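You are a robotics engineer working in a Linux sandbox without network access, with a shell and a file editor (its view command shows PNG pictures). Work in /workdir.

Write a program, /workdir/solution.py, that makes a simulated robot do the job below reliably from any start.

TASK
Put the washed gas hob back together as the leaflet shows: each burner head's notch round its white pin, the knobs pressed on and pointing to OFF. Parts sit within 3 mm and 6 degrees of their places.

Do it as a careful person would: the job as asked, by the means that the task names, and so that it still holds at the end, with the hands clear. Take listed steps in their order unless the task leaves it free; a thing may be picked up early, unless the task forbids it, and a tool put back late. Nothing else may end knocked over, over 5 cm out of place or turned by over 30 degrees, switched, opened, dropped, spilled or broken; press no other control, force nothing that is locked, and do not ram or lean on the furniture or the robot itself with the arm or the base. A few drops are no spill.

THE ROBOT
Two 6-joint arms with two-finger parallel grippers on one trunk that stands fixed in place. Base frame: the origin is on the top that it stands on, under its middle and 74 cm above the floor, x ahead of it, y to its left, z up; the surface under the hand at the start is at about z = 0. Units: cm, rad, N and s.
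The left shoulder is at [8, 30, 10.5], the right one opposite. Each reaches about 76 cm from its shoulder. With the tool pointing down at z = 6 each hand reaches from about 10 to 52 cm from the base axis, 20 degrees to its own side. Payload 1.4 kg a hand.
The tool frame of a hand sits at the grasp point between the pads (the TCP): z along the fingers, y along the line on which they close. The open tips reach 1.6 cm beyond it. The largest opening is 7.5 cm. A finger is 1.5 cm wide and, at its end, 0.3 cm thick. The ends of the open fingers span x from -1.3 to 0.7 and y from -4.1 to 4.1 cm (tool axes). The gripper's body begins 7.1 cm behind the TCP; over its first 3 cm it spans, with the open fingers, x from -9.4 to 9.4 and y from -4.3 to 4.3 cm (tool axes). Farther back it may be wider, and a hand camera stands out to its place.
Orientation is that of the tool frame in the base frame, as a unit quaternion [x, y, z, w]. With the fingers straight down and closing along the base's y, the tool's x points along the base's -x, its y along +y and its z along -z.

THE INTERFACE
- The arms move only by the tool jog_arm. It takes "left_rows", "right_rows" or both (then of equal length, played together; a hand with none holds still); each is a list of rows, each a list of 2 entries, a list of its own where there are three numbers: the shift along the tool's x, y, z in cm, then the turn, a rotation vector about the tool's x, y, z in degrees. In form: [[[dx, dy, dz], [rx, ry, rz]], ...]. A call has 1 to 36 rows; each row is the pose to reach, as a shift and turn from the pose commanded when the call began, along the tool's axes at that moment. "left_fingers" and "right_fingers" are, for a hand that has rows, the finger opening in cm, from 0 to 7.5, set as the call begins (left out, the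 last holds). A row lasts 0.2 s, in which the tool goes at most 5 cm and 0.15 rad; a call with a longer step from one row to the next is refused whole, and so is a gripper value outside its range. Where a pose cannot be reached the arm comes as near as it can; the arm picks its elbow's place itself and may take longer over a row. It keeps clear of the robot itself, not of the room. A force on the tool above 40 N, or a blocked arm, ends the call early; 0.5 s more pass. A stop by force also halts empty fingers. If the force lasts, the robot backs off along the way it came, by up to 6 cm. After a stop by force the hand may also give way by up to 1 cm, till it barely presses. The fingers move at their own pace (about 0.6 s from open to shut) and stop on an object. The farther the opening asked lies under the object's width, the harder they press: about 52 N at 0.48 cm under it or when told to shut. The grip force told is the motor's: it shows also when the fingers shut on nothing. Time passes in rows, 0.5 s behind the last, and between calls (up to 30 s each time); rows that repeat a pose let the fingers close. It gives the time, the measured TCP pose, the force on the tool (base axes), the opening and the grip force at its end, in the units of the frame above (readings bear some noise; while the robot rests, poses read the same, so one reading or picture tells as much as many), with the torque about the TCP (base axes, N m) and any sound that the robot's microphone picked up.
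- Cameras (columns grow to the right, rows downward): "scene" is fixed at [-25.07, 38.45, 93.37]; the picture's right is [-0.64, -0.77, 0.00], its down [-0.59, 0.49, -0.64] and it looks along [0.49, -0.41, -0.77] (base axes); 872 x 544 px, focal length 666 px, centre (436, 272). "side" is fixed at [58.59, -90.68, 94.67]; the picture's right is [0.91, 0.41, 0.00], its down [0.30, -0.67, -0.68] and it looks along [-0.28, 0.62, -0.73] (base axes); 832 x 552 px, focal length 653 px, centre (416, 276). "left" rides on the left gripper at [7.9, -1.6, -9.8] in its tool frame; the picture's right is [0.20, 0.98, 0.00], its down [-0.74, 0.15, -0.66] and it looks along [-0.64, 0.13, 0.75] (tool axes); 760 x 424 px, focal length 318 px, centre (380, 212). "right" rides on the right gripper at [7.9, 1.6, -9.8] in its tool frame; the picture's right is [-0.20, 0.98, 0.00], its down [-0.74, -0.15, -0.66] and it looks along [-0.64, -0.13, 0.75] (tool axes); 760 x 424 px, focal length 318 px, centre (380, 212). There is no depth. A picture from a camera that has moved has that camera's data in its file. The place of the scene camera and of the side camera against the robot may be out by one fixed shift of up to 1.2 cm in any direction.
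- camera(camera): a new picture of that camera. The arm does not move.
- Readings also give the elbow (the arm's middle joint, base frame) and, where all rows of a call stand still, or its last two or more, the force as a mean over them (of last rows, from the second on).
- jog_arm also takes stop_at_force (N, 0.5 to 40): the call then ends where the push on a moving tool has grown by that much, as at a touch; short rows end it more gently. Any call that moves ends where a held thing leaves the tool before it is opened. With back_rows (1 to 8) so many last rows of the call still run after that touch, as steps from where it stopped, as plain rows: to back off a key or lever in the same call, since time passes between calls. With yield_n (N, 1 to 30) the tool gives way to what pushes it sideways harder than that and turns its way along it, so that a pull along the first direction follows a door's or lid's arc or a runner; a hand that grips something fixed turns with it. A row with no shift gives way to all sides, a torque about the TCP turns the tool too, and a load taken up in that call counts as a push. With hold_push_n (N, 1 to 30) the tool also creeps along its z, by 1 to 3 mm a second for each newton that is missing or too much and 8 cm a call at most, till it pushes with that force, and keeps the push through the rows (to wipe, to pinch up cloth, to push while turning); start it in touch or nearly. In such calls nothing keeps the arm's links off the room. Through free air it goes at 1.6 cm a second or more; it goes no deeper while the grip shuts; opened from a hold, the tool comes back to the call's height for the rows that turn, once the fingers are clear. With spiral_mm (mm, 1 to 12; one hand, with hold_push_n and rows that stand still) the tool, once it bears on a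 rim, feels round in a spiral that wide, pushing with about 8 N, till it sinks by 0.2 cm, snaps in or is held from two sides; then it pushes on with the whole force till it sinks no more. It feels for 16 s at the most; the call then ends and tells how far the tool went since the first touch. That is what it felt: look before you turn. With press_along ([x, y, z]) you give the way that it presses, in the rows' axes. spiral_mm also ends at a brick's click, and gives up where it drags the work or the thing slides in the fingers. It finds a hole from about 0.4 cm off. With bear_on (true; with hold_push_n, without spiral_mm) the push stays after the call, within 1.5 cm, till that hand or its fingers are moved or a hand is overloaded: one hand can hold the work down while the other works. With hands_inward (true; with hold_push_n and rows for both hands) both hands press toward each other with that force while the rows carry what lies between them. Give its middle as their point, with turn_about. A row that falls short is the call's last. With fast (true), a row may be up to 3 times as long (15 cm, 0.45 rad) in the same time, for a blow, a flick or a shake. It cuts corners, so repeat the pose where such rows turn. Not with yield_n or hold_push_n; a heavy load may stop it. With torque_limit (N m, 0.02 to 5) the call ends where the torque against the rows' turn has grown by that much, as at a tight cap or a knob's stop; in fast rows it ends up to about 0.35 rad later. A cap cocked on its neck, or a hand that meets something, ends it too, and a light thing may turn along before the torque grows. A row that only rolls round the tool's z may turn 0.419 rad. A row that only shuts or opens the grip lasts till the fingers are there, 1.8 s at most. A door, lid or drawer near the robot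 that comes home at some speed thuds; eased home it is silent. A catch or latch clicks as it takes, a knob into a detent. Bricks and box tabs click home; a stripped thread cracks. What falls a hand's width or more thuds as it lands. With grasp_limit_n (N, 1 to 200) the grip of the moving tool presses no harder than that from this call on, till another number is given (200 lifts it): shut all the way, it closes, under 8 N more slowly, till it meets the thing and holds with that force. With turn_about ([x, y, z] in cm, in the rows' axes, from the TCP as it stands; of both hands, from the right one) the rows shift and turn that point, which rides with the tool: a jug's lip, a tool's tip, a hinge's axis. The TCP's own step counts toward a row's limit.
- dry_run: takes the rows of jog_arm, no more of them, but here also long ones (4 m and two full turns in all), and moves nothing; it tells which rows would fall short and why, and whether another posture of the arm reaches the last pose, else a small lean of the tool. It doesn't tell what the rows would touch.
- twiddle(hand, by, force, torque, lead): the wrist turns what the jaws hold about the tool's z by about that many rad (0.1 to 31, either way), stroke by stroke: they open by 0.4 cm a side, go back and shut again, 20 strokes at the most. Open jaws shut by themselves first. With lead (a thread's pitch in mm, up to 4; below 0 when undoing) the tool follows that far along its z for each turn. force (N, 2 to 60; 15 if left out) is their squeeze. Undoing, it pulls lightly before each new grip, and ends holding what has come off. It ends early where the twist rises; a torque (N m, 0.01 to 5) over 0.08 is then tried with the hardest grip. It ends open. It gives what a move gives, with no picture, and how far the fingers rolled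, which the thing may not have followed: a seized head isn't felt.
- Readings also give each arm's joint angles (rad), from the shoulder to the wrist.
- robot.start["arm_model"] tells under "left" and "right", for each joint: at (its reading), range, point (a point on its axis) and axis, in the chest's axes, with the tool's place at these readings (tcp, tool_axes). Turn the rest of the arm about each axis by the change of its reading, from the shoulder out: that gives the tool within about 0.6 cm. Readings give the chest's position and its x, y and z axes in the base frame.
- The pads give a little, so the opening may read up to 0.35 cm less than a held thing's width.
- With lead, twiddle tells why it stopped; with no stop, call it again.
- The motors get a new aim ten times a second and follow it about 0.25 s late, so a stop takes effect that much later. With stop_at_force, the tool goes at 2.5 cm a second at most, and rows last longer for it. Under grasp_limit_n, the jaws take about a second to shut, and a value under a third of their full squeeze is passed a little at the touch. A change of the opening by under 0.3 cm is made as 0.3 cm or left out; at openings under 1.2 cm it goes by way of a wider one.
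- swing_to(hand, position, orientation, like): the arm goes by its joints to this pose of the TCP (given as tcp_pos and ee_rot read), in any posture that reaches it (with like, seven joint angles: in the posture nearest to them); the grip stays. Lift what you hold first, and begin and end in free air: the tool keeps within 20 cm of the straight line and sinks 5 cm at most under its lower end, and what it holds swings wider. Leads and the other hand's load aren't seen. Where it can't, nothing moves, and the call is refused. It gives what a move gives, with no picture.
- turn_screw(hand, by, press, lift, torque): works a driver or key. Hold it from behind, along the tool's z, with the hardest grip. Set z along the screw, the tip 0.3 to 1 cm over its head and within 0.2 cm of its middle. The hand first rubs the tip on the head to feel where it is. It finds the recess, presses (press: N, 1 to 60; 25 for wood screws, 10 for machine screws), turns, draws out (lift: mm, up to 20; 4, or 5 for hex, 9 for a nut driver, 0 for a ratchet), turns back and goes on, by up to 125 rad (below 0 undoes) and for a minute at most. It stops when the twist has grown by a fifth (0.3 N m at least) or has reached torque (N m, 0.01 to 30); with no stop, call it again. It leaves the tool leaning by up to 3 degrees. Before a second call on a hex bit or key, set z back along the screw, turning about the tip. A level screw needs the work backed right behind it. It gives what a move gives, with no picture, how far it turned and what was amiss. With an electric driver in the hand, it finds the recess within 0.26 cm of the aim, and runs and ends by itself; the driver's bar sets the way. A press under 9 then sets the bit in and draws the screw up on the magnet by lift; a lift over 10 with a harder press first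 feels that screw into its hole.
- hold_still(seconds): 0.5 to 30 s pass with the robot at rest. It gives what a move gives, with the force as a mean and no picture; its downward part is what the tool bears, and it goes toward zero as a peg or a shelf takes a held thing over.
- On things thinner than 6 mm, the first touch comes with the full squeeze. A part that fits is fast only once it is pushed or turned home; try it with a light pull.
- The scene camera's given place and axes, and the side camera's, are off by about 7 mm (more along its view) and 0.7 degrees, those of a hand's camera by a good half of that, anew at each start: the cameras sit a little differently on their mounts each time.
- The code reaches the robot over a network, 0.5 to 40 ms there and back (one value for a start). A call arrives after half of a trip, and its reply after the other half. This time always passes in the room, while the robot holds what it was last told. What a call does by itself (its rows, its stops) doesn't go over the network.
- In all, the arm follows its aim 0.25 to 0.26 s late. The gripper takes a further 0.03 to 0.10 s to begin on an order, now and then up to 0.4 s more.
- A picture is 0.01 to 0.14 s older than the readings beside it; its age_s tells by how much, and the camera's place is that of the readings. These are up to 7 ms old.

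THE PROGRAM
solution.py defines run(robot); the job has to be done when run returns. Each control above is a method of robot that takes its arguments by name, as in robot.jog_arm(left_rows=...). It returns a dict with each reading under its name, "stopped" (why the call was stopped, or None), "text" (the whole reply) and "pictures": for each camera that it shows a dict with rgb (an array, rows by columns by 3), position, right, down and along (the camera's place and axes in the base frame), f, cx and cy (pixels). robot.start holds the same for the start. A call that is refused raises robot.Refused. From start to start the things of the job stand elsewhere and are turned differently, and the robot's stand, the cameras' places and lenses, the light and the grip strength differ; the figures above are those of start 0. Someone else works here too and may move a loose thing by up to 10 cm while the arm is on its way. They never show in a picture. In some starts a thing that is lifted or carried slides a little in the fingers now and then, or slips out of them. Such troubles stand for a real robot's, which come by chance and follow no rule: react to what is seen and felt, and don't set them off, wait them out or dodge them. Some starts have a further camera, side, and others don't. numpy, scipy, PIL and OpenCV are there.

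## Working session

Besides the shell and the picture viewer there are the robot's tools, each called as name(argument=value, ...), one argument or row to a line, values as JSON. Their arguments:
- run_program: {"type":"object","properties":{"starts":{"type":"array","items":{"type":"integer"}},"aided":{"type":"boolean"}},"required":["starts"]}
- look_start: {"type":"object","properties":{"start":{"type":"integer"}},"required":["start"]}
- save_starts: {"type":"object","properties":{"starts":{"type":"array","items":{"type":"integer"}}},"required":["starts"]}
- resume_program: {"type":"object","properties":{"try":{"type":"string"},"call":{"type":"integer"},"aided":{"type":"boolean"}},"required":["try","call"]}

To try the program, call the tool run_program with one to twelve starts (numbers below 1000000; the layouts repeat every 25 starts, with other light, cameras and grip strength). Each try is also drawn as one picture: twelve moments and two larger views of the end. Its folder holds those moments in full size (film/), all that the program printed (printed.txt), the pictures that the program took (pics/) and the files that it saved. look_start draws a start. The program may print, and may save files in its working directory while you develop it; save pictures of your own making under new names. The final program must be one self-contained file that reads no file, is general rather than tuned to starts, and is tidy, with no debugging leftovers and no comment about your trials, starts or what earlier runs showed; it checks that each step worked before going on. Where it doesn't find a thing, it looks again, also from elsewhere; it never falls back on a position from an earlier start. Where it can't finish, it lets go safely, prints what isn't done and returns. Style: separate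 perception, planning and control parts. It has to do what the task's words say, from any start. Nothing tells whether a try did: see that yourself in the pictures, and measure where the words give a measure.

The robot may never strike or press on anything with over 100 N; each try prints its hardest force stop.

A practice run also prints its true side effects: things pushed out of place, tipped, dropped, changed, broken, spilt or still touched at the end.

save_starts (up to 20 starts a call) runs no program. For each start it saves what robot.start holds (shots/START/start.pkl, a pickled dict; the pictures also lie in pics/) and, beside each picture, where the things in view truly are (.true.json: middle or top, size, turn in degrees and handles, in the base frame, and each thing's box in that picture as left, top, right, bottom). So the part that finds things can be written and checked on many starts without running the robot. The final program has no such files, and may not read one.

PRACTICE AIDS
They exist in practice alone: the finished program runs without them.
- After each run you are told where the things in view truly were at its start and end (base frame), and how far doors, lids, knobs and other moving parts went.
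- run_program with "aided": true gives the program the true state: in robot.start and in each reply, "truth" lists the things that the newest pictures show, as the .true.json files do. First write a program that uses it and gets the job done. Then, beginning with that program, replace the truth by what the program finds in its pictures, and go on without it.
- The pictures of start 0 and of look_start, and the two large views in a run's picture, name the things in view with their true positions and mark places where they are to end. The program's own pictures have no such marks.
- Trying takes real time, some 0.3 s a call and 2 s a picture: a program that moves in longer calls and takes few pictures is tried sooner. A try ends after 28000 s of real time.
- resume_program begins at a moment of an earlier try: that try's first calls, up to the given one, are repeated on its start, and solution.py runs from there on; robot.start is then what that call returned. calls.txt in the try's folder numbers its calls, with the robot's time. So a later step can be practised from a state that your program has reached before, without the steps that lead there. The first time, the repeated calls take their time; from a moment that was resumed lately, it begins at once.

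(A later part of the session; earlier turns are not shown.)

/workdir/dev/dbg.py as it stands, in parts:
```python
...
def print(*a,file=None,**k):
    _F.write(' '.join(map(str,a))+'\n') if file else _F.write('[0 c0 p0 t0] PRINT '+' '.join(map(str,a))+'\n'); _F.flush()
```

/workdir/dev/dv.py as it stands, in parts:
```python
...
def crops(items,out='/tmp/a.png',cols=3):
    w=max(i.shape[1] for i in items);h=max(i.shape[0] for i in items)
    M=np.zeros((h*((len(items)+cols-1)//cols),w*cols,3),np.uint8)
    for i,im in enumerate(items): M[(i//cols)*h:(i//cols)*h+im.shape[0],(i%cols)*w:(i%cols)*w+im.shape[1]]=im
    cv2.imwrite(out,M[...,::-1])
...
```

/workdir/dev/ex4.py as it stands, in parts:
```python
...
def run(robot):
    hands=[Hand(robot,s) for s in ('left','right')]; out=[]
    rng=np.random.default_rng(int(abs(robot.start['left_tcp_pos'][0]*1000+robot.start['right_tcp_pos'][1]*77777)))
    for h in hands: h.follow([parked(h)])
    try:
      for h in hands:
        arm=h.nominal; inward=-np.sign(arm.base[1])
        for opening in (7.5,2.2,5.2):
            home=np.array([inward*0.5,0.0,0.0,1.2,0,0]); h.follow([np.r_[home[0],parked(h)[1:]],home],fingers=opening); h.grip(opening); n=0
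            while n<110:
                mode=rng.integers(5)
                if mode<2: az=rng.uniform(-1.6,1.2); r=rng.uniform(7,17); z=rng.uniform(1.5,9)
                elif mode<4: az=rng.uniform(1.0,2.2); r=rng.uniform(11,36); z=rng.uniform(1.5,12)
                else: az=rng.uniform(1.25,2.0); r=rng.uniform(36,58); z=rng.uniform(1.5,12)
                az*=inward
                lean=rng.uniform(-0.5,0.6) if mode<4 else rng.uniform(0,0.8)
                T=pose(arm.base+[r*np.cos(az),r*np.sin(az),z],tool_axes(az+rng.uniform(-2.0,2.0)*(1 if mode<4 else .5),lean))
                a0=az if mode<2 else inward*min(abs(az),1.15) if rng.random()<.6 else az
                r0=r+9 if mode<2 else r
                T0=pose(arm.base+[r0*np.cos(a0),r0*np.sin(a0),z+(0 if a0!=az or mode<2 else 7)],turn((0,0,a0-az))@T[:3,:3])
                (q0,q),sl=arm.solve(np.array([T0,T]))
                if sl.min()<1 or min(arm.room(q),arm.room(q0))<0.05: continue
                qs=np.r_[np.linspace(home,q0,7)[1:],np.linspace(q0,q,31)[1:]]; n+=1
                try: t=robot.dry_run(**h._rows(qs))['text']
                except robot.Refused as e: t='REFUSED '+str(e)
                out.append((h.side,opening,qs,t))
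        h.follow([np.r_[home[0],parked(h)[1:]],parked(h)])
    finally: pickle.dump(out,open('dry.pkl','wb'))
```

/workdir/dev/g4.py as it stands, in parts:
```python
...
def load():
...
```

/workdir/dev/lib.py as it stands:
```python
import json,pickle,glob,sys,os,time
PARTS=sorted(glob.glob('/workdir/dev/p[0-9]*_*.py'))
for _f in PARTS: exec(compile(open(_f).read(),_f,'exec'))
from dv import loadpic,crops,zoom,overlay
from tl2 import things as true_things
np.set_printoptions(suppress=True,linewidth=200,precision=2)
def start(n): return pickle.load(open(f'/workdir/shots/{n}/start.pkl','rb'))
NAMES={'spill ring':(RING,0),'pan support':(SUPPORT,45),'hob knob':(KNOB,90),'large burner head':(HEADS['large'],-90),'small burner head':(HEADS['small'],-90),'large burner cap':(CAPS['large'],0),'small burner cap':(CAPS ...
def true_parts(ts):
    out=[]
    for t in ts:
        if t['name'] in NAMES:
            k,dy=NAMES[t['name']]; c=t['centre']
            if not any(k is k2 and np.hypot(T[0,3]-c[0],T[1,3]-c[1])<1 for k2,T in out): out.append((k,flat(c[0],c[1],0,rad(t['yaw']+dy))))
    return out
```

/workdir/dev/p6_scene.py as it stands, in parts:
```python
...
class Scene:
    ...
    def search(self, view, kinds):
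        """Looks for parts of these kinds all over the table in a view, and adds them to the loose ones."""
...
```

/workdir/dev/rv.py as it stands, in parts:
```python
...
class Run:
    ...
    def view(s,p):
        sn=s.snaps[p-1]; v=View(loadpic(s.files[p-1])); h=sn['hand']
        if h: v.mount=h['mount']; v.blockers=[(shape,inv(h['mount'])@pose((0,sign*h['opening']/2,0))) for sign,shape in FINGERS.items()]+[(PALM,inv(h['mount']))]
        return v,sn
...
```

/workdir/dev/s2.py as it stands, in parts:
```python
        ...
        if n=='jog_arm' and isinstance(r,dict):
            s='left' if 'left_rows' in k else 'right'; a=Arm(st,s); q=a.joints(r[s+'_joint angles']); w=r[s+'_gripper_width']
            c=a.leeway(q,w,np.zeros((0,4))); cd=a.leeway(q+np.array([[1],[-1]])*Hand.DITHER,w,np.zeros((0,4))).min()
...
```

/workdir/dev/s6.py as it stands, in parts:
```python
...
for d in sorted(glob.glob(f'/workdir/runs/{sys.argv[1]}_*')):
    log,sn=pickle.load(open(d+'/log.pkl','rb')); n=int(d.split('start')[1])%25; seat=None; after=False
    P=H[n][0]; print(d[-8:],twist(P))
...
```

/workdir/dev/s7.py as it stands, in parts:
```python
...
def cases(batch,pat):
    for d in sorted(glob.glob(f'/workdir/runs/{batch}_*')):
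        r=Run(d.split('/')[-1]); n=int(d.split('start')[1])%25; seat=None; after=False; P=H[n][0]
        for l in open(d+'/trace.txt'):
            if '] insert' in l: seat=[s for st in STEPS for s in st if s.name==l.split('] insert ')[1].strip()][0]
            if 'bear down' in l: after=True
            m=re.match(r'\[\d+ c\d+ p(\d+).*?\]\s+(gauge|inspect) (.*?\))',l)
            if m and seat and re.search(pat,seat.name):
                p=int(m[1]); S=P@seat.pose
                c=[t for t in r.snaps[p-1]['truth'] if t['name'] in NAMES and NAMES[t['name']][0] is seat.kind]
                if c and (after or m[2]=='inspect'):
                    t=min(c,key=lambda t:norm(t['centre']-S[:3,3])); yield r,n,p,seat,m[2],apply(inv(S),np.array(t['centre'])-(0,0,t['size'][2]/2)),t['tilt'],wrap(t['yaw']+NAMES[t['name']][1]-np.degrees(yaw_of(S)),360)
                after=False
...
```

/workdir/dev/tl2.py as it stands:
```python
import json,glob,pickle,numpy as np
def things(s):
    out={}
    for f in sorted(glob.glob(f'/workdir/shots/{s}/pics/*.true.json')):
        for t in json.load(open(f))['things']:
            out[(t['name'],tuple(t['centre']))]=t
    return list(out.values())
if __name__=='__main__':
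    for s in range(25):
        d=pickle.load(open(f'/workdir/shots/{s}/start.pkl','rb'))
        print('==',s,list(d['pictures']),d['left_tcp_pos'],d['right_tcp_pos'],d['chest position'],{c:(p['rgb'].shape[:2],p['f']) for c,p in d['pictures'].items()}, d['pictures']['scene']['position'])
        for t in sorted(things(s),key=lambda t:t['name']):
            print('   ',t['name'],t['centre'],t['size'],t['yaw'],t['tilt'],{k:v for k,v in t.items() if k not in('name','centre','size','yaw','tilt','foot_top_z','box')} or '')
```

```bash
cd /workdir/dev; ./tr 017_start4 'MISHAP|serve|pick|watch|held|STOPPED|SOUND|RECOVER' 0 200 | grep -A22 'serve the large burner cap' | head -34 | cut -c1-190; grep -h 'held vs plan' ../runs/017*/trace.txt | awk '{print $NF}' | sort -n | uniq -c | awk '{printf "%s×%s ",$2,$1}'
```

```text
[320 c124 p44 t228] === serve the large burner cap
[325 c127 p45 t232]   watch large burner cap sc 0.80 n 85 sur 0.4 (20.45 6.76 0.01 | -0.1 0.1 -0.1) in tool (2.11 -2.01 9.23 | -
[327 c127 p45 t232] pick left cost 0.7 lean 10 at [0.02 0.   1.99] open 7.5
[329 c130 p46 t234]   watch large burner cap sc 0.80 n 85 sur 1.2 (20.41 6.71 0.04 | -0.2 0.3 -0.1) in tool (1.31 -0.30 6.25 | -
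[335 c132 p47 t241]   watch large burner cap sc 0.77 n 85 sur 1.6 (20.56 6.82 0.03 | -0.3 0.3 0.0) in tool (0.40 0.17 1.91 | -8
[337 c134 p47 t244] RECOVER left large burner cap w 0.0 at [20.56  6.76  5.73]
[338 c137 p48 t247] === serve the large burner cap
[346 c143 p50 t252]   watch large burner cap sc 0.81 n 87 sur 1.0 (18.68 6.17 0.07 | -0.2 0.2 0.0) in tool (-1.59 -0.19 9.79 | 
[346 c143 p50 t252] pick left cost 1.4 lean 10 at [0.12 0.   1.96] open 7.5
[349 c146 p51 t255]   watch large burner cap sc 0.73 n 83 sur 1.1 (18.75 6.38 0.04 | 0.1 0.1 0.0) in tool (-1.09 0.36 5.85 | 3
[353 c148 p52 t262]   watch large burner cap sc 0.72 n 82 sur 1.1 (18.67 6.29 0.07 | -0.1 0.2 0.0) in tool (-0.23 -0.15 1.84 | 
[355 c150 p52 t265] RECOVER left large burner cap w 0.0 at [18.73  6.58  5.5 ]
[357 c153 p53 t267] === serve the large burner cap
[365 c159 p55 t273]   watch large burner cap sc 0.82 n 87 sur 0.7 (18.64 6.48 0.03 | -0.2 0.2 0.0) in tool (-1.43 0.04 9.82 | -
[366 c159 p55 t273] pick left cost 2.1 lean 20 at [0.17 0.   1.99] open 7.5
[369 c162 p56 t278]   watch large burner cap sc 0.88 n 79 sur 1.4 (18.68 6.70 0.05 | 0.2 0.1 0.0) in tool (-1.98 0.02 5.60 | -
[373 c164 p57 t284]   watch large burner cap sc 0.86 n 78 sur 1.2 (18.67 6.61 0.09 | 0.0 0.1 0.0) in tool (-0.46 -0.08 1.84 | 
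[377 c167 p58 t287]   held vs plan (-0.04 0.01 0.12 | -0.3 0.4 0.0) width 5.69
[426 c184 p64 t324] === serve the small burner cap
[431 c187 p65 t329] MISHAP in watch the small burner cap isn't where it was
[431 c187 p65 t329] RECOVER left None w 7.48 at [ 1.31 69.83  9.62]
[432 c188 p65 t331] === serve the small burner cap
[439 c194 p67 t336] MISHAP in watch the small burner cap isn't where it was
[439 c194 p67 t336] RECOVER left None w 7.48 at [ 0.8  68.92  8.95]
[441 c195 p67 t338] === serve the small burner cap
[449 c201 p69 t344] MISHAP in watch the small burner cap isn't where it was
[449 c201 p69 t344] RECOVER left None w 7.48 at [ 1.94 69.52  9.28]
[451 c202 p69 t346] === serve the small burner cap
[459 c208 p71 t351] MISHAP in watch the small burner cap isn't where it was
[459 c208 p71 t351] RECOVER left None w 7.48 at [ 1.89 69.62  9.5 ]
[460 c209 p71 t354] === serve the small burner cap
[473 c218 p74 t365] MISHAP in watch the small burner cap isn't where it was
[473 c218 p74 t365] RECOVER left None w 7.48 at [-0.27 68.56  8.91]
[474 c219 p74 t367] === serve the small burner cap
0.21×3 0.22×3 0.23×1 0.26×2 0.27×4 0.29×1 0.3×1 0.31×2 0.32×1 0.33×4 0.34×2 0.35×3 0.36×1 0.38×1 0.77×6 0.78×8 1.1×1 1.11×4 3.26×1 4.38×2 4.39×1 4.4×1 4.41×5 4.43×1 4.44×5 4.45×2 4.46×1 4.47×4 4.49×1 5.57×1 5.58×2 5.61×3 5.62×3 5.63×1 5.64×1 5.65×1 5.67×2 5.68×2 5.69×3 5.7×2 
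```

```bash
cd /workdir/dev; python3 - <<'E'
from rv import *
r=Run('017_start4')
for i in (132,133,148,149,164,165):
    n,k,x=r.log[i]; print(i,n,len(k.get('left_rows',[])),k.get('left_fingers'),x['text'][:90].replace('\n',' '),x.get('left_gripper_width'),x.get('left_finger_force'),x.get('left_tcp_pos'),[ (t['centre'],t['tilt']) for t in x.get('truth',[]) if t['name']=='large burner cap'])
crops([r.view(p)[0].rgb.astype(np.uint8)[::-1,::-1][60:360,180:580] for p in (47,52,57)],cols=3)
E
```

```text
132 jog_arm 2 0.0 t: 242.7 left_tcp_pos: [20.18, 4.68, 2.64] left_ee_rot: [0.489, 0.865, -0.061, 0.096] left 5.67 58.9 [20.18, 4.68, 2.64] [([20.8, 5.9, 0.8], 0)]
133 jog_arm 5 None t: 244.3 left_tcp_pos: [20.26, 4.73, 6.36] left_ee_rot: [0.488, 0.866, -0.061, 0.096] left 0.0 45.4 [20.26, 4.73, 6.36] [([19.2, 5.4, 0.8], 0)]
148 jog_arm 2 0.0 t: 263.2 left_tcp_pos: [18.66, 4.4, 2.29] left_ee_rot: [0.164, 0.984, -0.002, -0.07] left_ 5.62 59.5 [18.66, 4.4, 2.29] [([19.3, 5.5, 0.8], 0)]
149 jog_arm 5 None t: 264.6 left_tcp_pos: [18.53, 4.61, 5.81] left_ee_rot: [0.165, 0.983, 0.003, -0.075] left 0.0 40.8 [18.53, 4.61, 5.81] [([19.2, 5.7, 0.8], 0)]
164 jog_arm 2 0.0 t: 285.3 left_tcp_pos: [18.83, 4.88, 2.31] left_ee_rot: [-0.093, 0.982, -0.034, -0.158] le 5.69 58.9 [18.83, 4.88, 2.31] [([19.1, 5.7, 0.8], 0)]
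165 jog_arm 5 None t: 286.8 left_tcp_pos: [18.68, 5.0, 5.83] left_ee_rot: [-0.094, 0.982, -0.027, -0.164] lef 5.69 59.0 [18.68, 5.0, 5.83] [([19.0, 5.9, 4.2], 1)]
```

View /tmp/a.png

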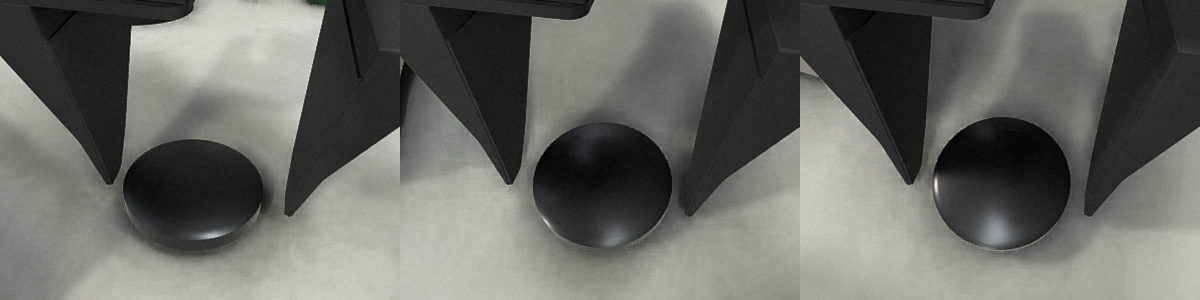

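```bash
cd /workdir/dev; cat > s11.py <<'E'
from lib import *
import re
for d in sorted(glob.glob('/workdir/runs/'+(sys.argv[1] if len(sys.argv)>1 else '')+'*')):
    try: L=pickle.load(open(d+'/log.pkl','rb'))
    except Exception: continue
    log=L[0] if isinstance(L,tuple) else L; last=None; n_grip=0; ev=[]
    for i,e in enumerate(log):
        n,k,r=e[:3]
        if not isinstance(r,dict) or n!='jog_arm': continue
        s='left' if 'left_rows' in k else 'right'
        if k.get(s+'_fingers')==0: last=(r['t'],r[s+'_tcp_pos'],r[s+'_gripper_width']); n_grip+=1
        m=re.search(r'[^\n]*(left the|slid|slip)[^\n]*',r['text'])
        if m and last: ev.append(f"   c{i} dt {r['t']-last[0]:.1f} w {last[2]} move {np.subtract(r[s+'_tcp_pos'],last[1])} rows {len(k[s+'_rows'])} {m[0][:70]}")
    if ev: print(d.split('/')[-1],'grips',n_grip); print('\n'.join(ev))
E
python3 s11.py
```

```text
Traceback (most recent call last):
  File "/workdir/dev/s11.py", line 8, in <module>
    n,k,r=e[:3]
          ~^^^^
KeyError: slice(None, 3, None)
```

```bash
cd /workdir/dev; sed -i 's/        n,k,r=e\[:3\]/        if not isinstance(e,tuple) or len(e)<3: continue\n        n,k,r=e[:3]/' s11.py; python3 s11.py; ls ../runs | wc -l
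```

```text
016_start5 grips 20
   c109 dt 4.2 w 0.25 move [-3.8  -5.64 12.26] rows 14 stopped in row 7 (right hand): the held thing left the tool; the comma
   c289 dt 2.1 w 0.77 move [ 2.28 -0.58  7.08] rows 6 stopped in row 6 (left hand): the held thing left the tool; the comman
017_start4 grips 7
   c133 dt 1.6 w 5.67 move [0.08 0.05 3.72] rows 5 stopped in row 5 (left hand): the held thing left the tool; the comman
   c149 dt 1.4 w 5.62 move [-0.13  0.21  3.52] rows 5 stopped in row 5 (left hand): the held thing left the tool; the comman
017_start7 grips 14
   c288 dt 1.5 w 0.77 move [ 1.65 -0.31  5.15] rows 5 stopped in row 5 (left hand): the held thing left the tool; the comman
37
```

```bash
cd /workdir/dev; cat ../runs/017_start{0,1,2,4,5,6,7,8,9,10,11}/trace.txt | grep '  hob sc' | awk '{print $(NF-4), $NF}' > /tmp/h; cat ../runs/017_start{0,1,2,4,5,6,7,8,9,10,11}/trace.txt | grep '  watch' | sed 's/.*watch \(.*\) sc \([0-9.]*\) n [0-9]* sur \([0-9.]*\).*/\2 \3 \1/' > /tmp/w; python3 - <<'E'
import numpy as np
np.set_printoptions(precision=2,suppress=True)
a=np.loadtxt('/tmp/h'); q=[.01,.05,.25,.5,.75,.95,.99]; print(len(a),np.quantile(a,q,axis=0).T)
L=[l.split() for l in open('/tmp/w')]
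for f in ('ring','head','cap','support','knob'):
    a=np.array([l[:2] for l in L if l[-1]==f],float); print(f,len(a),np.quantile(a[:,0],q),np.quantile(a[:,1],q))
E
grep -h -c 'hob None' ../runs/017*/trace.txt | xargs; grep -H 'NO PATH' ../runs/017*/trace.txt | cut -c12-200
```

```text
547 [[0.61 0.67 0.74 0.79 0.85 0.9  0.91]
 [0.1  0.2  0.7  1.   1.5  2.3  3.35]]
ring 87 [0.56 0.65 0.7  0.75 0.8  0.85 0.87] [0.39 0.73 1.1  1.5  2.2  2.9  3.34]
head 80 [0.78 0.8  0.86 0.87 0.89 0.91 0.93] [0.46 0.8  1.18 1.6  1.92 3.4  3.7 ]
cap 103 [0.58 0.61 0.71 0.77 0.81 0.86 0.88] [0.2  0.3  0.6  1.   1.55 3.59 3.8 ]
support 41 [0.64 0.8  0.82 0.84 0.86 0.87 0.89] [0.64 1.4  1.7  2.2  3.1  3.6  3.92]
knob 34 [0.55 0.59 0.71 0.84 0.87 0.9  0.92] [0.33 0.4  0.7  1.1  1.4  2.3  2.7 ]
0 94 0 11 1 19 30 11 1 23 22 7
_start11/trace.txt:[191 c89 p30 t137] NO PATH left [ 0.83  0.72 -0.49  1.11  0.2  -0.72] [ 0.61  0.32 -0.08  1.03  0.03 -0.27]
_start11/trace.txt:[192 c89 p30 t137] NO PATH left [ 0.83  0.72 -0.49  1.11  0.2  -0.72] [ 0.6   0.29 -0.04  1.04  0.09 -0.45]
_start11/trace.txt:[193 c89 p30 t137] NO PATH left [ 0.83  0.72 -0.49  1.11  0.2  -0.72] [ 0.57  0.27 -0.02  1.07  0.15 -0.64]
_start11/trace.txt:[193 c89 p30 t137] NO PATH left [ 0.83  0.72 -0.49  1.11  0.2  -0.72] [ 0.62  0.36 -0.13  1.04 -0.03 -0.09]
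_start11/trace.txt:[194 c89 p30 t137] NO PATH left [ 0.83  0.72 -0.49  1.11  0.2  -0.72] [ 0.55  0.25 -0.    1.11  0.2  -0.84]
_start11/trace.txt:[194 c89 p30 t137] NO PATH left [ 0.83  0.72 -0.49  1.11  0.2  -0.72] [ 0.63  0.4  -0.19  1.06 -0.09  0.08]
_start11/trace.txt:[195 c89 p30 t137] NO PATH left [ 0.83  0.72 -0.49  1.11  0.2  -0.72] [ 0.52  0.25 -0.01  1.17  0.25 -1.04]
_start11/trace.txt:[195 c89 p30 t137] NO PATH left [ 0.83  0.72 -0.49  1.11  0.2  -0.72] [ 0.63  0.45 -0.27  1.1  -0.14  0.24]
_start11/trace.txt:[196 c89 p30 t137] NO PATH left [ 0.83  0.72 -0.49  1.11  0.2  -0.72] [ 0.49  0.26 -0.02  1.23  0.28 -1.25]
_start3/trace.txt:[488 c199 p63 t371] NO PATH right [-0.11 -0.76  0.85  1.25  0.24 -0.85] [ 0.17 -0.56  0.87  1.22  0.04 -0.79]
_start3/trace.txt:[1280 c628 p204 t1255] NO PATH right [-0.    0.27 -0.12  1.12 -0.31  0.66] [-1.1  -0.12  0.46  0.82  0.   -0.12]
_start3/trace.txt:[1281 c628 p204 t1255] NO PATH right [-0.    0.27 -0.12  1.12 -0.31  0.66] [-1.1  -0.12  0.45  0.84 -0.14  0.2 ]
_start3/trace.txt:[1281 c628 p204 t1255] NO PATH right [-0.    0.27 -0.12  1.12 -0.31  0.66] [-1.1  -0.11  0.45  0.85  0.14 -0.44]
_start3/trace.txt:[1281 c628 p204 t1255] NO PATH right [-0.    0.27 -0.12  1.12 -0.31  0.66] [-1.11 -0.1   0.43  0.91 -0.27  0.52]
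_start3/trace.txt:[1282 c628 p204 t1255] NO PATH right [-0.    0.27 -0.12  1.12 -0.31  0.66] [-1.1  -0.1   0.43  0.93  0.27 -0.77]
_start3/trace.txt:[1282 c628 p204 t1255] NO PATH right [-0.    0.27 -0.12  1.12 -0.31  0.66] [-1.11 -0.07  0.4   1.02 -0.37  0.87]
_start3/trace.txt:[1283 c628 p204 t1255] NO PATH right [-0.    0.27 -0.12  1.12 -0.31  0.66] [ 1.28  0.42 -0.17  0.91  0.03 -0.18]
_start3/trace.txt:[1283 c628 p204 t1255] NO PATH right [-0.    0.27 -0.12  1.12 -0.31  0.66] [-1.09 -0.07  0.39  1.06  0.36 -1.13]
_start3/trace.txt:[1284 c628 p204 t1255] NO PATH right [-0.    0.27 -0.12  1.12 -0.31  0.66] [ 1.27  0.42 -0.17  0.92 -0.11  0.13]
_start3/trace.txt:[1289 c628 p204 t1255] NO PATH right [-0.    0.27 -0.12  1.12 -0.31  0.66] [-1.1  -0.12  0.46  0.82  0.   -0.12]
_start3/trace.txt:[1289 c628 p204 t1255] NO PATH right [-0.    0.27 -0.12  1.12 -0.31  0.66] [-1.1  -0.12  0.45  0.84 -0.14  0.2 ]
_start3/trace.txt:[1290 c628 p204 t1255] NO PATH right [-0.    0.27 -0.12  1.12 -0.31  0.66] [-1.1  -0.11  0.45  0.85  0.14 -0.44]
_start3/trace.txt:[1290 c628 p204 t1255] NO PATH right [-0.    0.27 -0.12  1.12 -0.31  0.66] [-1.11 -0.1   0.43  0.91 -0.27  0.52]
_start3/trace.txt:[1291 c628 p204 t1255] NO PATH right [-0.    0.27 -0.12  1.12 -0.31  0.66] [-1.1  -0.1   0.43  0.93  0.27 -0.77]
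_start3/trace.txt:[1291 c628 p204 t1255] NO PATH right [-0.    0.27 -0.12  1.12 -0.31  0.66] [-1.11 -0.07  0.4   1.02 -0.37  0.87]
_start3/trace.txt:[1292 c628 p204 t1255] NO PATH right [-0.    0.27 -0.12  1.12 -0.31  0.66] [ 1.28  0.42 -0.17  0.91  0.03 -0.18]
_start3/trace.txt:[1292 c628 p204 t1255] NO PATH right [-0.    0.27 -0.12  1.12 -0.31  0.66] [-1.09 -0.07  0.39  1.06  0.36 -1.13]
_start3/trace.txt:[1293 c628 p204 t1255] NO PATH right [-0.    0.27 -0.12  1.12 -0.31  0.66] [ 1.27  0.42 -0.17  0.92 -0.11  0.13]
_start3/trace.txt:[1298 c628 p204 t1255] NO PATH right [-0.    0.27 -0.12  1.12 -0.31  0.66] [-1.1  -0.12  0.46  0.82  0.   -0.12]
_start3/trace.txt:[1298 c628 p204 t1255] NO PATH right [-0.    0.27 -0.12  1.12 -0.31  0.66] [-1.1  -0.12  0.45  0.84 -0.14  0.2 ]
_start3/trace.txt:[1298 c628 p204 t1255] NO PATH right [-0.    0.27 -0.12  1.12 -0.31  0.66] [-1.1  -0.11  0.45  0.85  0.14 -0.44]
_start3/trace.txt:[1299 c628 p204 t1255] NO PATH right [-0.    0.27 -0.12  1.12 -0.31  0.66] [-1.11 -0.1   0.43  0.91 -0.27  0.52]
_start3/trace.txt:[1299 c628 p204 t1255] NO PATH right [-0.    0.27 -0.12  1.12 -0.31  0.66] [-1.1  -0.1   0.43  0.93  0.27 -0.77]
_start3/trace.txt:[1300 c628 p204 t1255] NO PATH right [-0.    0.27 -0.12  1.12 -0.31  0.66] [-1.11 -0.07  0.4   1.02 -0.37  0.87]
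_start3/trace.txt:[1300 c628 p204 t1255] NO PATH right [-0.    0.27 -0.12  1.12 -0.31  0.66] [ 1.28  0.42 -0.17  0.91  0.03 -0.18]
_start3/trace.txt:[1301 c628 p204 t1255] NO PATH right [-0.    0.27 -0.12  1.12 -0.31  0.66] [-1.09 -0.07  0.39  1.06  0.36 -1.13]
_start3/trace.txt:[1302 c628 p204 t1255] NO PATH right [-0.    0.27 -0.12  1.12 -0.31  0.66] [ 1.27  0.42 -0.17  0.92 -0.11  0.13]
_start3/trace.txt:[1306 c628 p204 t1255] NO PATH right [-0.    0.27 -0.12  1.12 -0.31  0.66] [-1.1  -0.12  0.46  0.82  0.   -0.12]
_start3/trace.txt:[1307 c628 p204 t1255] NO PATH right [-0.    0.27 -0.12  1.12 -0.31  0.66] [-1.1  -0.12  0.45  0.84 -0.14  0.2 ]
_start3/trace.txt:[1307 c628 p204 t1255] NO PATH right [-0.    0.27 -0.12  1.12 -0.31  0.66] [-1.1  -0.11  0.45  0.85  0.14 -0.44]
_start3/trace.txt:[1308 c628 p204 t1255] NO PATH right [-0.    0.27 -0.12  1.12 -0.31  0.66] [-1.11 -0.1   0.43  0.91 -0.27  0.52]
_start3/trace.txt:[1308 c628 p204 t1255] NO PATH right [-0.    0.27 -0.12  1.12 -0.31  0.66] [-1.1  -0.1   0.43  0.93  0.27 -0.77]
_start3/trace.txt:[1309 c628 p204 t1255] NO PATH right [-0.    0.27 -0.12  1.12 -0.31  0.66] [-1.11 -0.07  0.4   1.02 -0.37  0.87]
_start3/trace.txt:[1309 c628 p204 t1255] NO PATH right [-0.    0.27 -0.12  1.12 -0.31  0.66] [ 1.28  0.42 -0.17  0.91  0.03 -0.18]
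_start3/trace.txt:[1310 c628 p204 t1255] NO PATH right [-0.    0.27 -0.12  1.12 -0.31  0.66] [-1.09 -0.07  0.39  1.06  0.36 -1.13]
_start3/trace.txt:[1310 c628 p204 t1255] NO PATH right [-0.    0.27 -0.12  1.12 -0.31  0.66] [ 1.27  0.42 -0.17  0.92 -0.11  0.13]
_start3/trace.txt:[1315 c628 p204 t1255] NO PATH right [-0.    0.27 -0.12  1.12 -0.31  0.66] [-1.1  -0.12  0.46  0.82  0.   -0.12]
_start3/trace.txt:[1315 c628 p204 t1255] NO PATH right [-0.    0.27 -0.12  1.12 -0.31  0.66] [-1.1  -0.12  0.45  0.84 -0.14  0.2 ]
_start3/trace.txt:[1316 c628 p204 t1255] NO PATH right [-0.    0.27 -0.12  1.12 -0.31  0.66] [-1.1  -0.11  0.45  0.85  0.14 -0.44]
_start3/trace.txt:[1316 c628 p204 t1255] NO PATH right [-0.    0.27 -0.12  1.12 -0.31  0.66] [-1.11 -0.1   0.43  0.91 -0.27  0.52]
_start3/trace.txt:[1317 c628 p204 t1255] NO PATH right [-0.    0.27 -0.12  1.12 -0.31  0.66] [-1.1  -0.1   0.43  0.93  0.27 -0.77]
_start3/trace.txt:[1317 c628 p204 t1255] NO PATH right [-0.    0.27 -0.12  1.12 -0.31  0.66] [-1.11 -0.07  0.4   1.02 -0.37  0.87]
_start3/trace.txt:[1318 c628 p204 t1255] NO PATH right [-0.    0.27 -0.12  1.12 -0.31  0.66] [ 1.28  0.42 -0.17  0.91  0.03 -0.18]
_start3/trace.txt:[1318 c628 p204 t1255] NO PATH right [-0.    0.27 -0.12  1.12 -0.31  0.66] [-1.09 -0.07  0.39  1.06  0.36 -1.13]
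_start3/trace.txt:[1319 c628 p204 t1255] NO PATH right [-0.    0.27 -0.12  1.12 -0.31  0.66] [ 1.27  0.42 -0.17  0.92 -0.11  0.13]
_start3/trace.txt:[1324 c628 p204 t1255] NO PATH right [-0.    0.27 -0.12  1.12 -0.31  0.66] [-1.1  -0.12  0.46  0.82  0.   -0.12]
_start3/trace.txt:[1324 c628 p204 t1255] NO PATH right [-0.    0.27 -0.12  1.12 -0.31  0.66] [-1.1  -0.12  0.45  0.84 -0.14  0.2 ]
_start3/trace.txt:[1324 c628 p204 t1255] NO PATH right [-0.    0.27 -0.12  1.12 -0.31  0.66] [-1.1  -0.11  0.45  0.85  0.14 -0.44]
_start3/trace.txt:[1325 c628 p204 t1255] NO PATH right [-0.    0.27 -0.12  1.12 -0.31  0.66] [-1.11 -0.1   0.43  0.91 -0.27  0.52]
_start3/trace.txt:[1325 c628 p204 t1255] NO PATH right [-0.    0.27 -0.12  1.12 -0.31  0.66] [-1.1  -0.1   0.43  0.93  0.27 -0.77]
_start3/trace.txt:[1326 c628 p204 t1255] NO PATH right [-0.    0.27 -0.12  1.12 -0.31  0.66] [-1.11 -0.07  0.4   1.02 -0.37  0.87]
_start3/trace.txt:[1326 c628 p204 t1255] NO PATH right [-0.    0.27 -0.12  1.12 -0.31  0.66] [ 1.28  0.42 -0.17  0.91  0.03 -0.18]
_start3/trace.txt:[1327 c628 p204 t1255] NO PATH right [-0.    0.27 -0.12  1.12 -0.31  0.66] [-1.09 -0.07  0.39  1.06  0.36 -1.13]
_start3/trace.txt:[1327 c628 p204 t1255] NO PATH right [-0.    0.27 -0.12  1.12 -0.31  0.66] [ 1.27  0.42 -0.17  0.92 -0.11  0.13]
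_start3/trace.txt:[1332 c628 p204 t1255] NO PATH right [-0.    0.27 -0.12  1.12 -0.31  0.66] [-1.1  -0.12  0.46  0.82  0.   -0.12]
_start3/trace.txt:[1332 c628 p204 t1255] NO PATH right [-0.    0.27 -0.12  1.12 -0.31  0.66] [-1.1  -0.12  0.45  0.84 -0.14  0.2 ]
_start3/trace.txt:[1333 c628 p204 t1255] NO PATH right [-0.    0.27 -0.12  1.12 -0.31  0.66] [-1.1  -0.11  0.45  0.85  0.14 -0.44]
_start3/trace.txt:[1333 c628 p204 t1255] NO PATH right [-0.    0.27 -0.12  1.12 -0.31  0.66] [-1.11 -0.1   0.43  0.91 -0.27  0.52]
_start3/trace.txt:[1334 c628 p204 t1255] NO PATH right [-0.    0.27 -0.12  1.12 -0.31  0.66] [-1.1  -0.1   0.43  0.93  0.27 -0.77]
_start3/trace.txt:[1334 c628 p204 t1255] NO PATH right [-0.    0.27 -0.12  1.12 -0.31  0.66] [-1.11 -0.07  0.4   1.02 -0.37  0.87]
_start3/trace.txt:[1335 c628 p204 t1255] NO PATH right [-0.    0.27 -0.12  1.12 -0.31  0.66] [ 1.28  0.42 -0.17  0.91  0.03 -0.18]
_start3/trace.txt:[1335 c628 p204 t1255] NO PATH right [-0.    0.27 -0.12  1.12 -0.31  0.66] [-1.09 -0.07  0.39  1.06  0.36 -1.13]
_start3/trace.txt:[1336 c628 p204 t1255] NO PATH right [-0.    0.27 -0.12  1.12 -0.31  0.66] [ 1.27  0.42 -0.17  0.92 -0.11  0.13]
_start3/trace.txt:[1340 c628 p204 t1255] NO PATH right [-0.    0.27 -0.12  1.12 -0.31  0.66] [-1.1  -0.12  0.46  0.82  0.   -0.12]
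_start3/trace.txt:[1341 c628 p204 t1255] NO PATH right [-0.    0.27 -0.12  1.12 -0.31  0.66] [-1.1  -0.12  0.45  0.84 -0.14  0.2 ]
_start3/trace.txt:[1341 c628 p204 t1255] NO PATH right [-0.    0.27 -0.12  1.12 -0.31  0.66] [-1.1  -0.11  0.45  0.85  0.14 -0.44]
_start3/trace.txt:[1341 c628 p204 t1255] NO PATH right [-0.    0.27 -0.12  1.12 -0.31  0.66] [-1.11 -0.1   0.43  0.91 -0.27  0.52]
_start3/trace.txt:[1342 c628 p204 t1255] NO PATH right [-0.    0.27 -0.12  1.12 -0.31  0.66] [-1.1  -0.1   0.43  0.93  0.27 -0.77]
_start3/trace.txt:[1342 c628 p204 t1255] NO PATH right [-0.    0.27 -0.12  1.12 -0.31  0.66] [-1.11 -0.07  0.4   1.02 -0.37  0.87]
_start3/trace.txt:[1343 c628 p204 t1255] NO PATH right [-0.    0.27 -0.12  1.12 -0.31  0.66] [ 1.28  0.42 -0.17  0.91  0.03 -0.18]
_start3/trace.txt:[1343 c628 p204 t1255] NO PATH right [-0.    0.27 -0.12  1.12 -0.31  0.66] [-1.09 -0.07  0.39  1.06  0.36 -1.13]
_start3/trace.txt:[1344 c628 p204 t1255] NO PATH right [-0.    0.27 -0.12  1.12 -0.31  0.66] [ 1.27  0.42 -0.17  0.92 -0.11  0.13]
_start3/trace.txt:[1349 c628 p204 t1255] NO PATH right [-0.    0.27 -0.12  1.12 -0.31  0.66] [-1.1  -0.12  0.46  0.82  0.   -0.12]
_start3/trace.txt:[1349 c628 p204 t1255] NO PATH right [-0.    0.27 -0.12  1.12 -0.31  0.66] [-1.1  -0.12  0.45  0.84 -0.14  0.2 ]
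_start3/trace.txt:[1350 c628 p204 t1255] NO PATH right [-0.    0.27 -0.12  1.12 -0.31  0.66] [-1.1  -0.11  0.45  0.85  0.14 -0.44]
_start3/trace.txt:[1350 c628 p204 t1255] NO PATH right [-0.    0.27 -0.12  1.12 -0.31  0.66] [-1.11 -0.1   0.43  0.91 -0.27  0.52]
_start3/trace.txt:[1351 c628 p204 t1255] NO PATH right [-0.    0.27 -0.12  1.12 -0.31  0.66] [-1.1  -0.1   0.43  0.93  0.27 -0.77]
_start3/trace.txt:[1351 c628 p204 t1255] NO PATH right [-0.    0.27 -0.12  1.12 -0.31  0.66] [-1.11 -0.07  0.4   1.02 -0.37  0.87]
_start3/trace.txt:[1352 c628 p204 t1255] NO PATH right [-0.    0.27 -0.12  1.12 -0.31  0.66] [ 1.28  0.42 -0.17  0.91  0.03 -0.18]
_start3/trace.txt:[1352 c628 p204 t1255] NO PATH right [-0.    0.27 -0.12  1.12 -0.31  0.66] [-1.09 -0.07  0.39  1.06  0.36 -1.13]
_start3/trace.txt:[1353 c628 p204 t1255] NO PATH right [-0.    0.27 -0.12  1.12 -0.31  0.66] [ 1.27  0.42 -0.17  0.92 -0.11  0.13]
_start3/trace.txt:[1358 c628 p204 t1255] NO PATH right [-0.    0.27 -0.12  1.12 -0.31  0.66] [-1.1  -0.12  0.46  0.82  0.   -0.12]
_start3/trace.txt:[1358 c628 p204 t1255] NO PATH right [-0.    0.27 -0.12  1.12 -0.31  0.66] [-1.1  -0.12  0.45  0.84 -0.14  0.2 ]
_start3/trace.txt:[1359 c628 p204 t1255] NO PATH right [-0.    0.27 -0.12  1.12 -0.31  0.66] [-1.1  -0.11  0.45  0.85  0.14 -0.44]
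_start3/trace.txt:[1359 c628 p204 t1255] NO PATH right [-0.    0.27 -0.12  1.12 -0.31  0.66] [-1.11 -0.1   0.43  0.91 -0.27  0.52]
_start3/trace.txt:[1360 c628 p204 t1255] NO PATH right [-0.    0.27 -0.12  1.12 -0.31  0.66] [-1.1  -0.1   0.43  0.93  0.27 -0.77]
_start3/trace.txt:[1360 c628 p204 t1255] NO PATH right [-0.    0.27 -0.12  1.12 -0.31  0.66] [-1.11 -0.07  0.4   1.02 -0.37  0.87]
_start3/trace.txt:[1360 c628 p204 t1255] NO PATH right [-0.    0.27 -0.12  1.12 -0.31  0.66] [ 1.28  0.42 -0.17  0.91  0.03 -0.18]
_start3/trace.txt:[1361 c628 p204 t1255] NO PATH right [-0.    0.27 -0.12  1.12 -0.31  0.66] [-1.09 -0.07  0.39  1.06  0.36 -1.13]
_start3/trace.txt:[1362 c628 p204 t1255] NO PATH right [-0.    0.27 -0.12  1.12 -0.31  0.66] [ 1.27  0.42 -0.17  0.92 -0.11  0.13]
_start7/trace.txt:[1155 c519 p169 t1047] NO PATH right [ 1.49  0.32  0.04  0.76  0.24 -0.55] [ 1.47  0.68 -0.39  1.25  0.03  1.72]
_start7/trace.txt:[1157 c521 p169 t1051] NO PATH right [ 1.47  0.32 -0.15  0.95  0.23 -0.56] [ 1.53  0.67 -0.41  1.2   0.37 -1.34]
_start7/trace.txt:[1159 c523 p169 t1053] NO PATH right [ 1.47  0.36 -0.38  1.15  0.24 -0.57] [ 1.57  0.75 -0.54  1.29 -0.22  1.29]
_start7/trace.txt:[1182 c536 p173 t1072] NO PATH right [ 1.49  0.32  0.03  0.76  0.24 -0.55] [ 1.43  0.5  -0.08  0.83  0.59 -1.1 ]
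_start9/trace.txt:[1173 c455 p168 t1071] NO PATH right [ 1.62 -0.28  0.59  1.35  0.27  1.1 ] [ 1.56  0.35 -0.36  1.36  0.22 -0.76]
_start9/trace.txt:[1191 c472 p173 t1095] NO PATH left [-0.3  -0.5   0.75  1.23  0.15 -0.99] [ 0.31 -0.45  0.89  1.12 -0.75  1.52]
```

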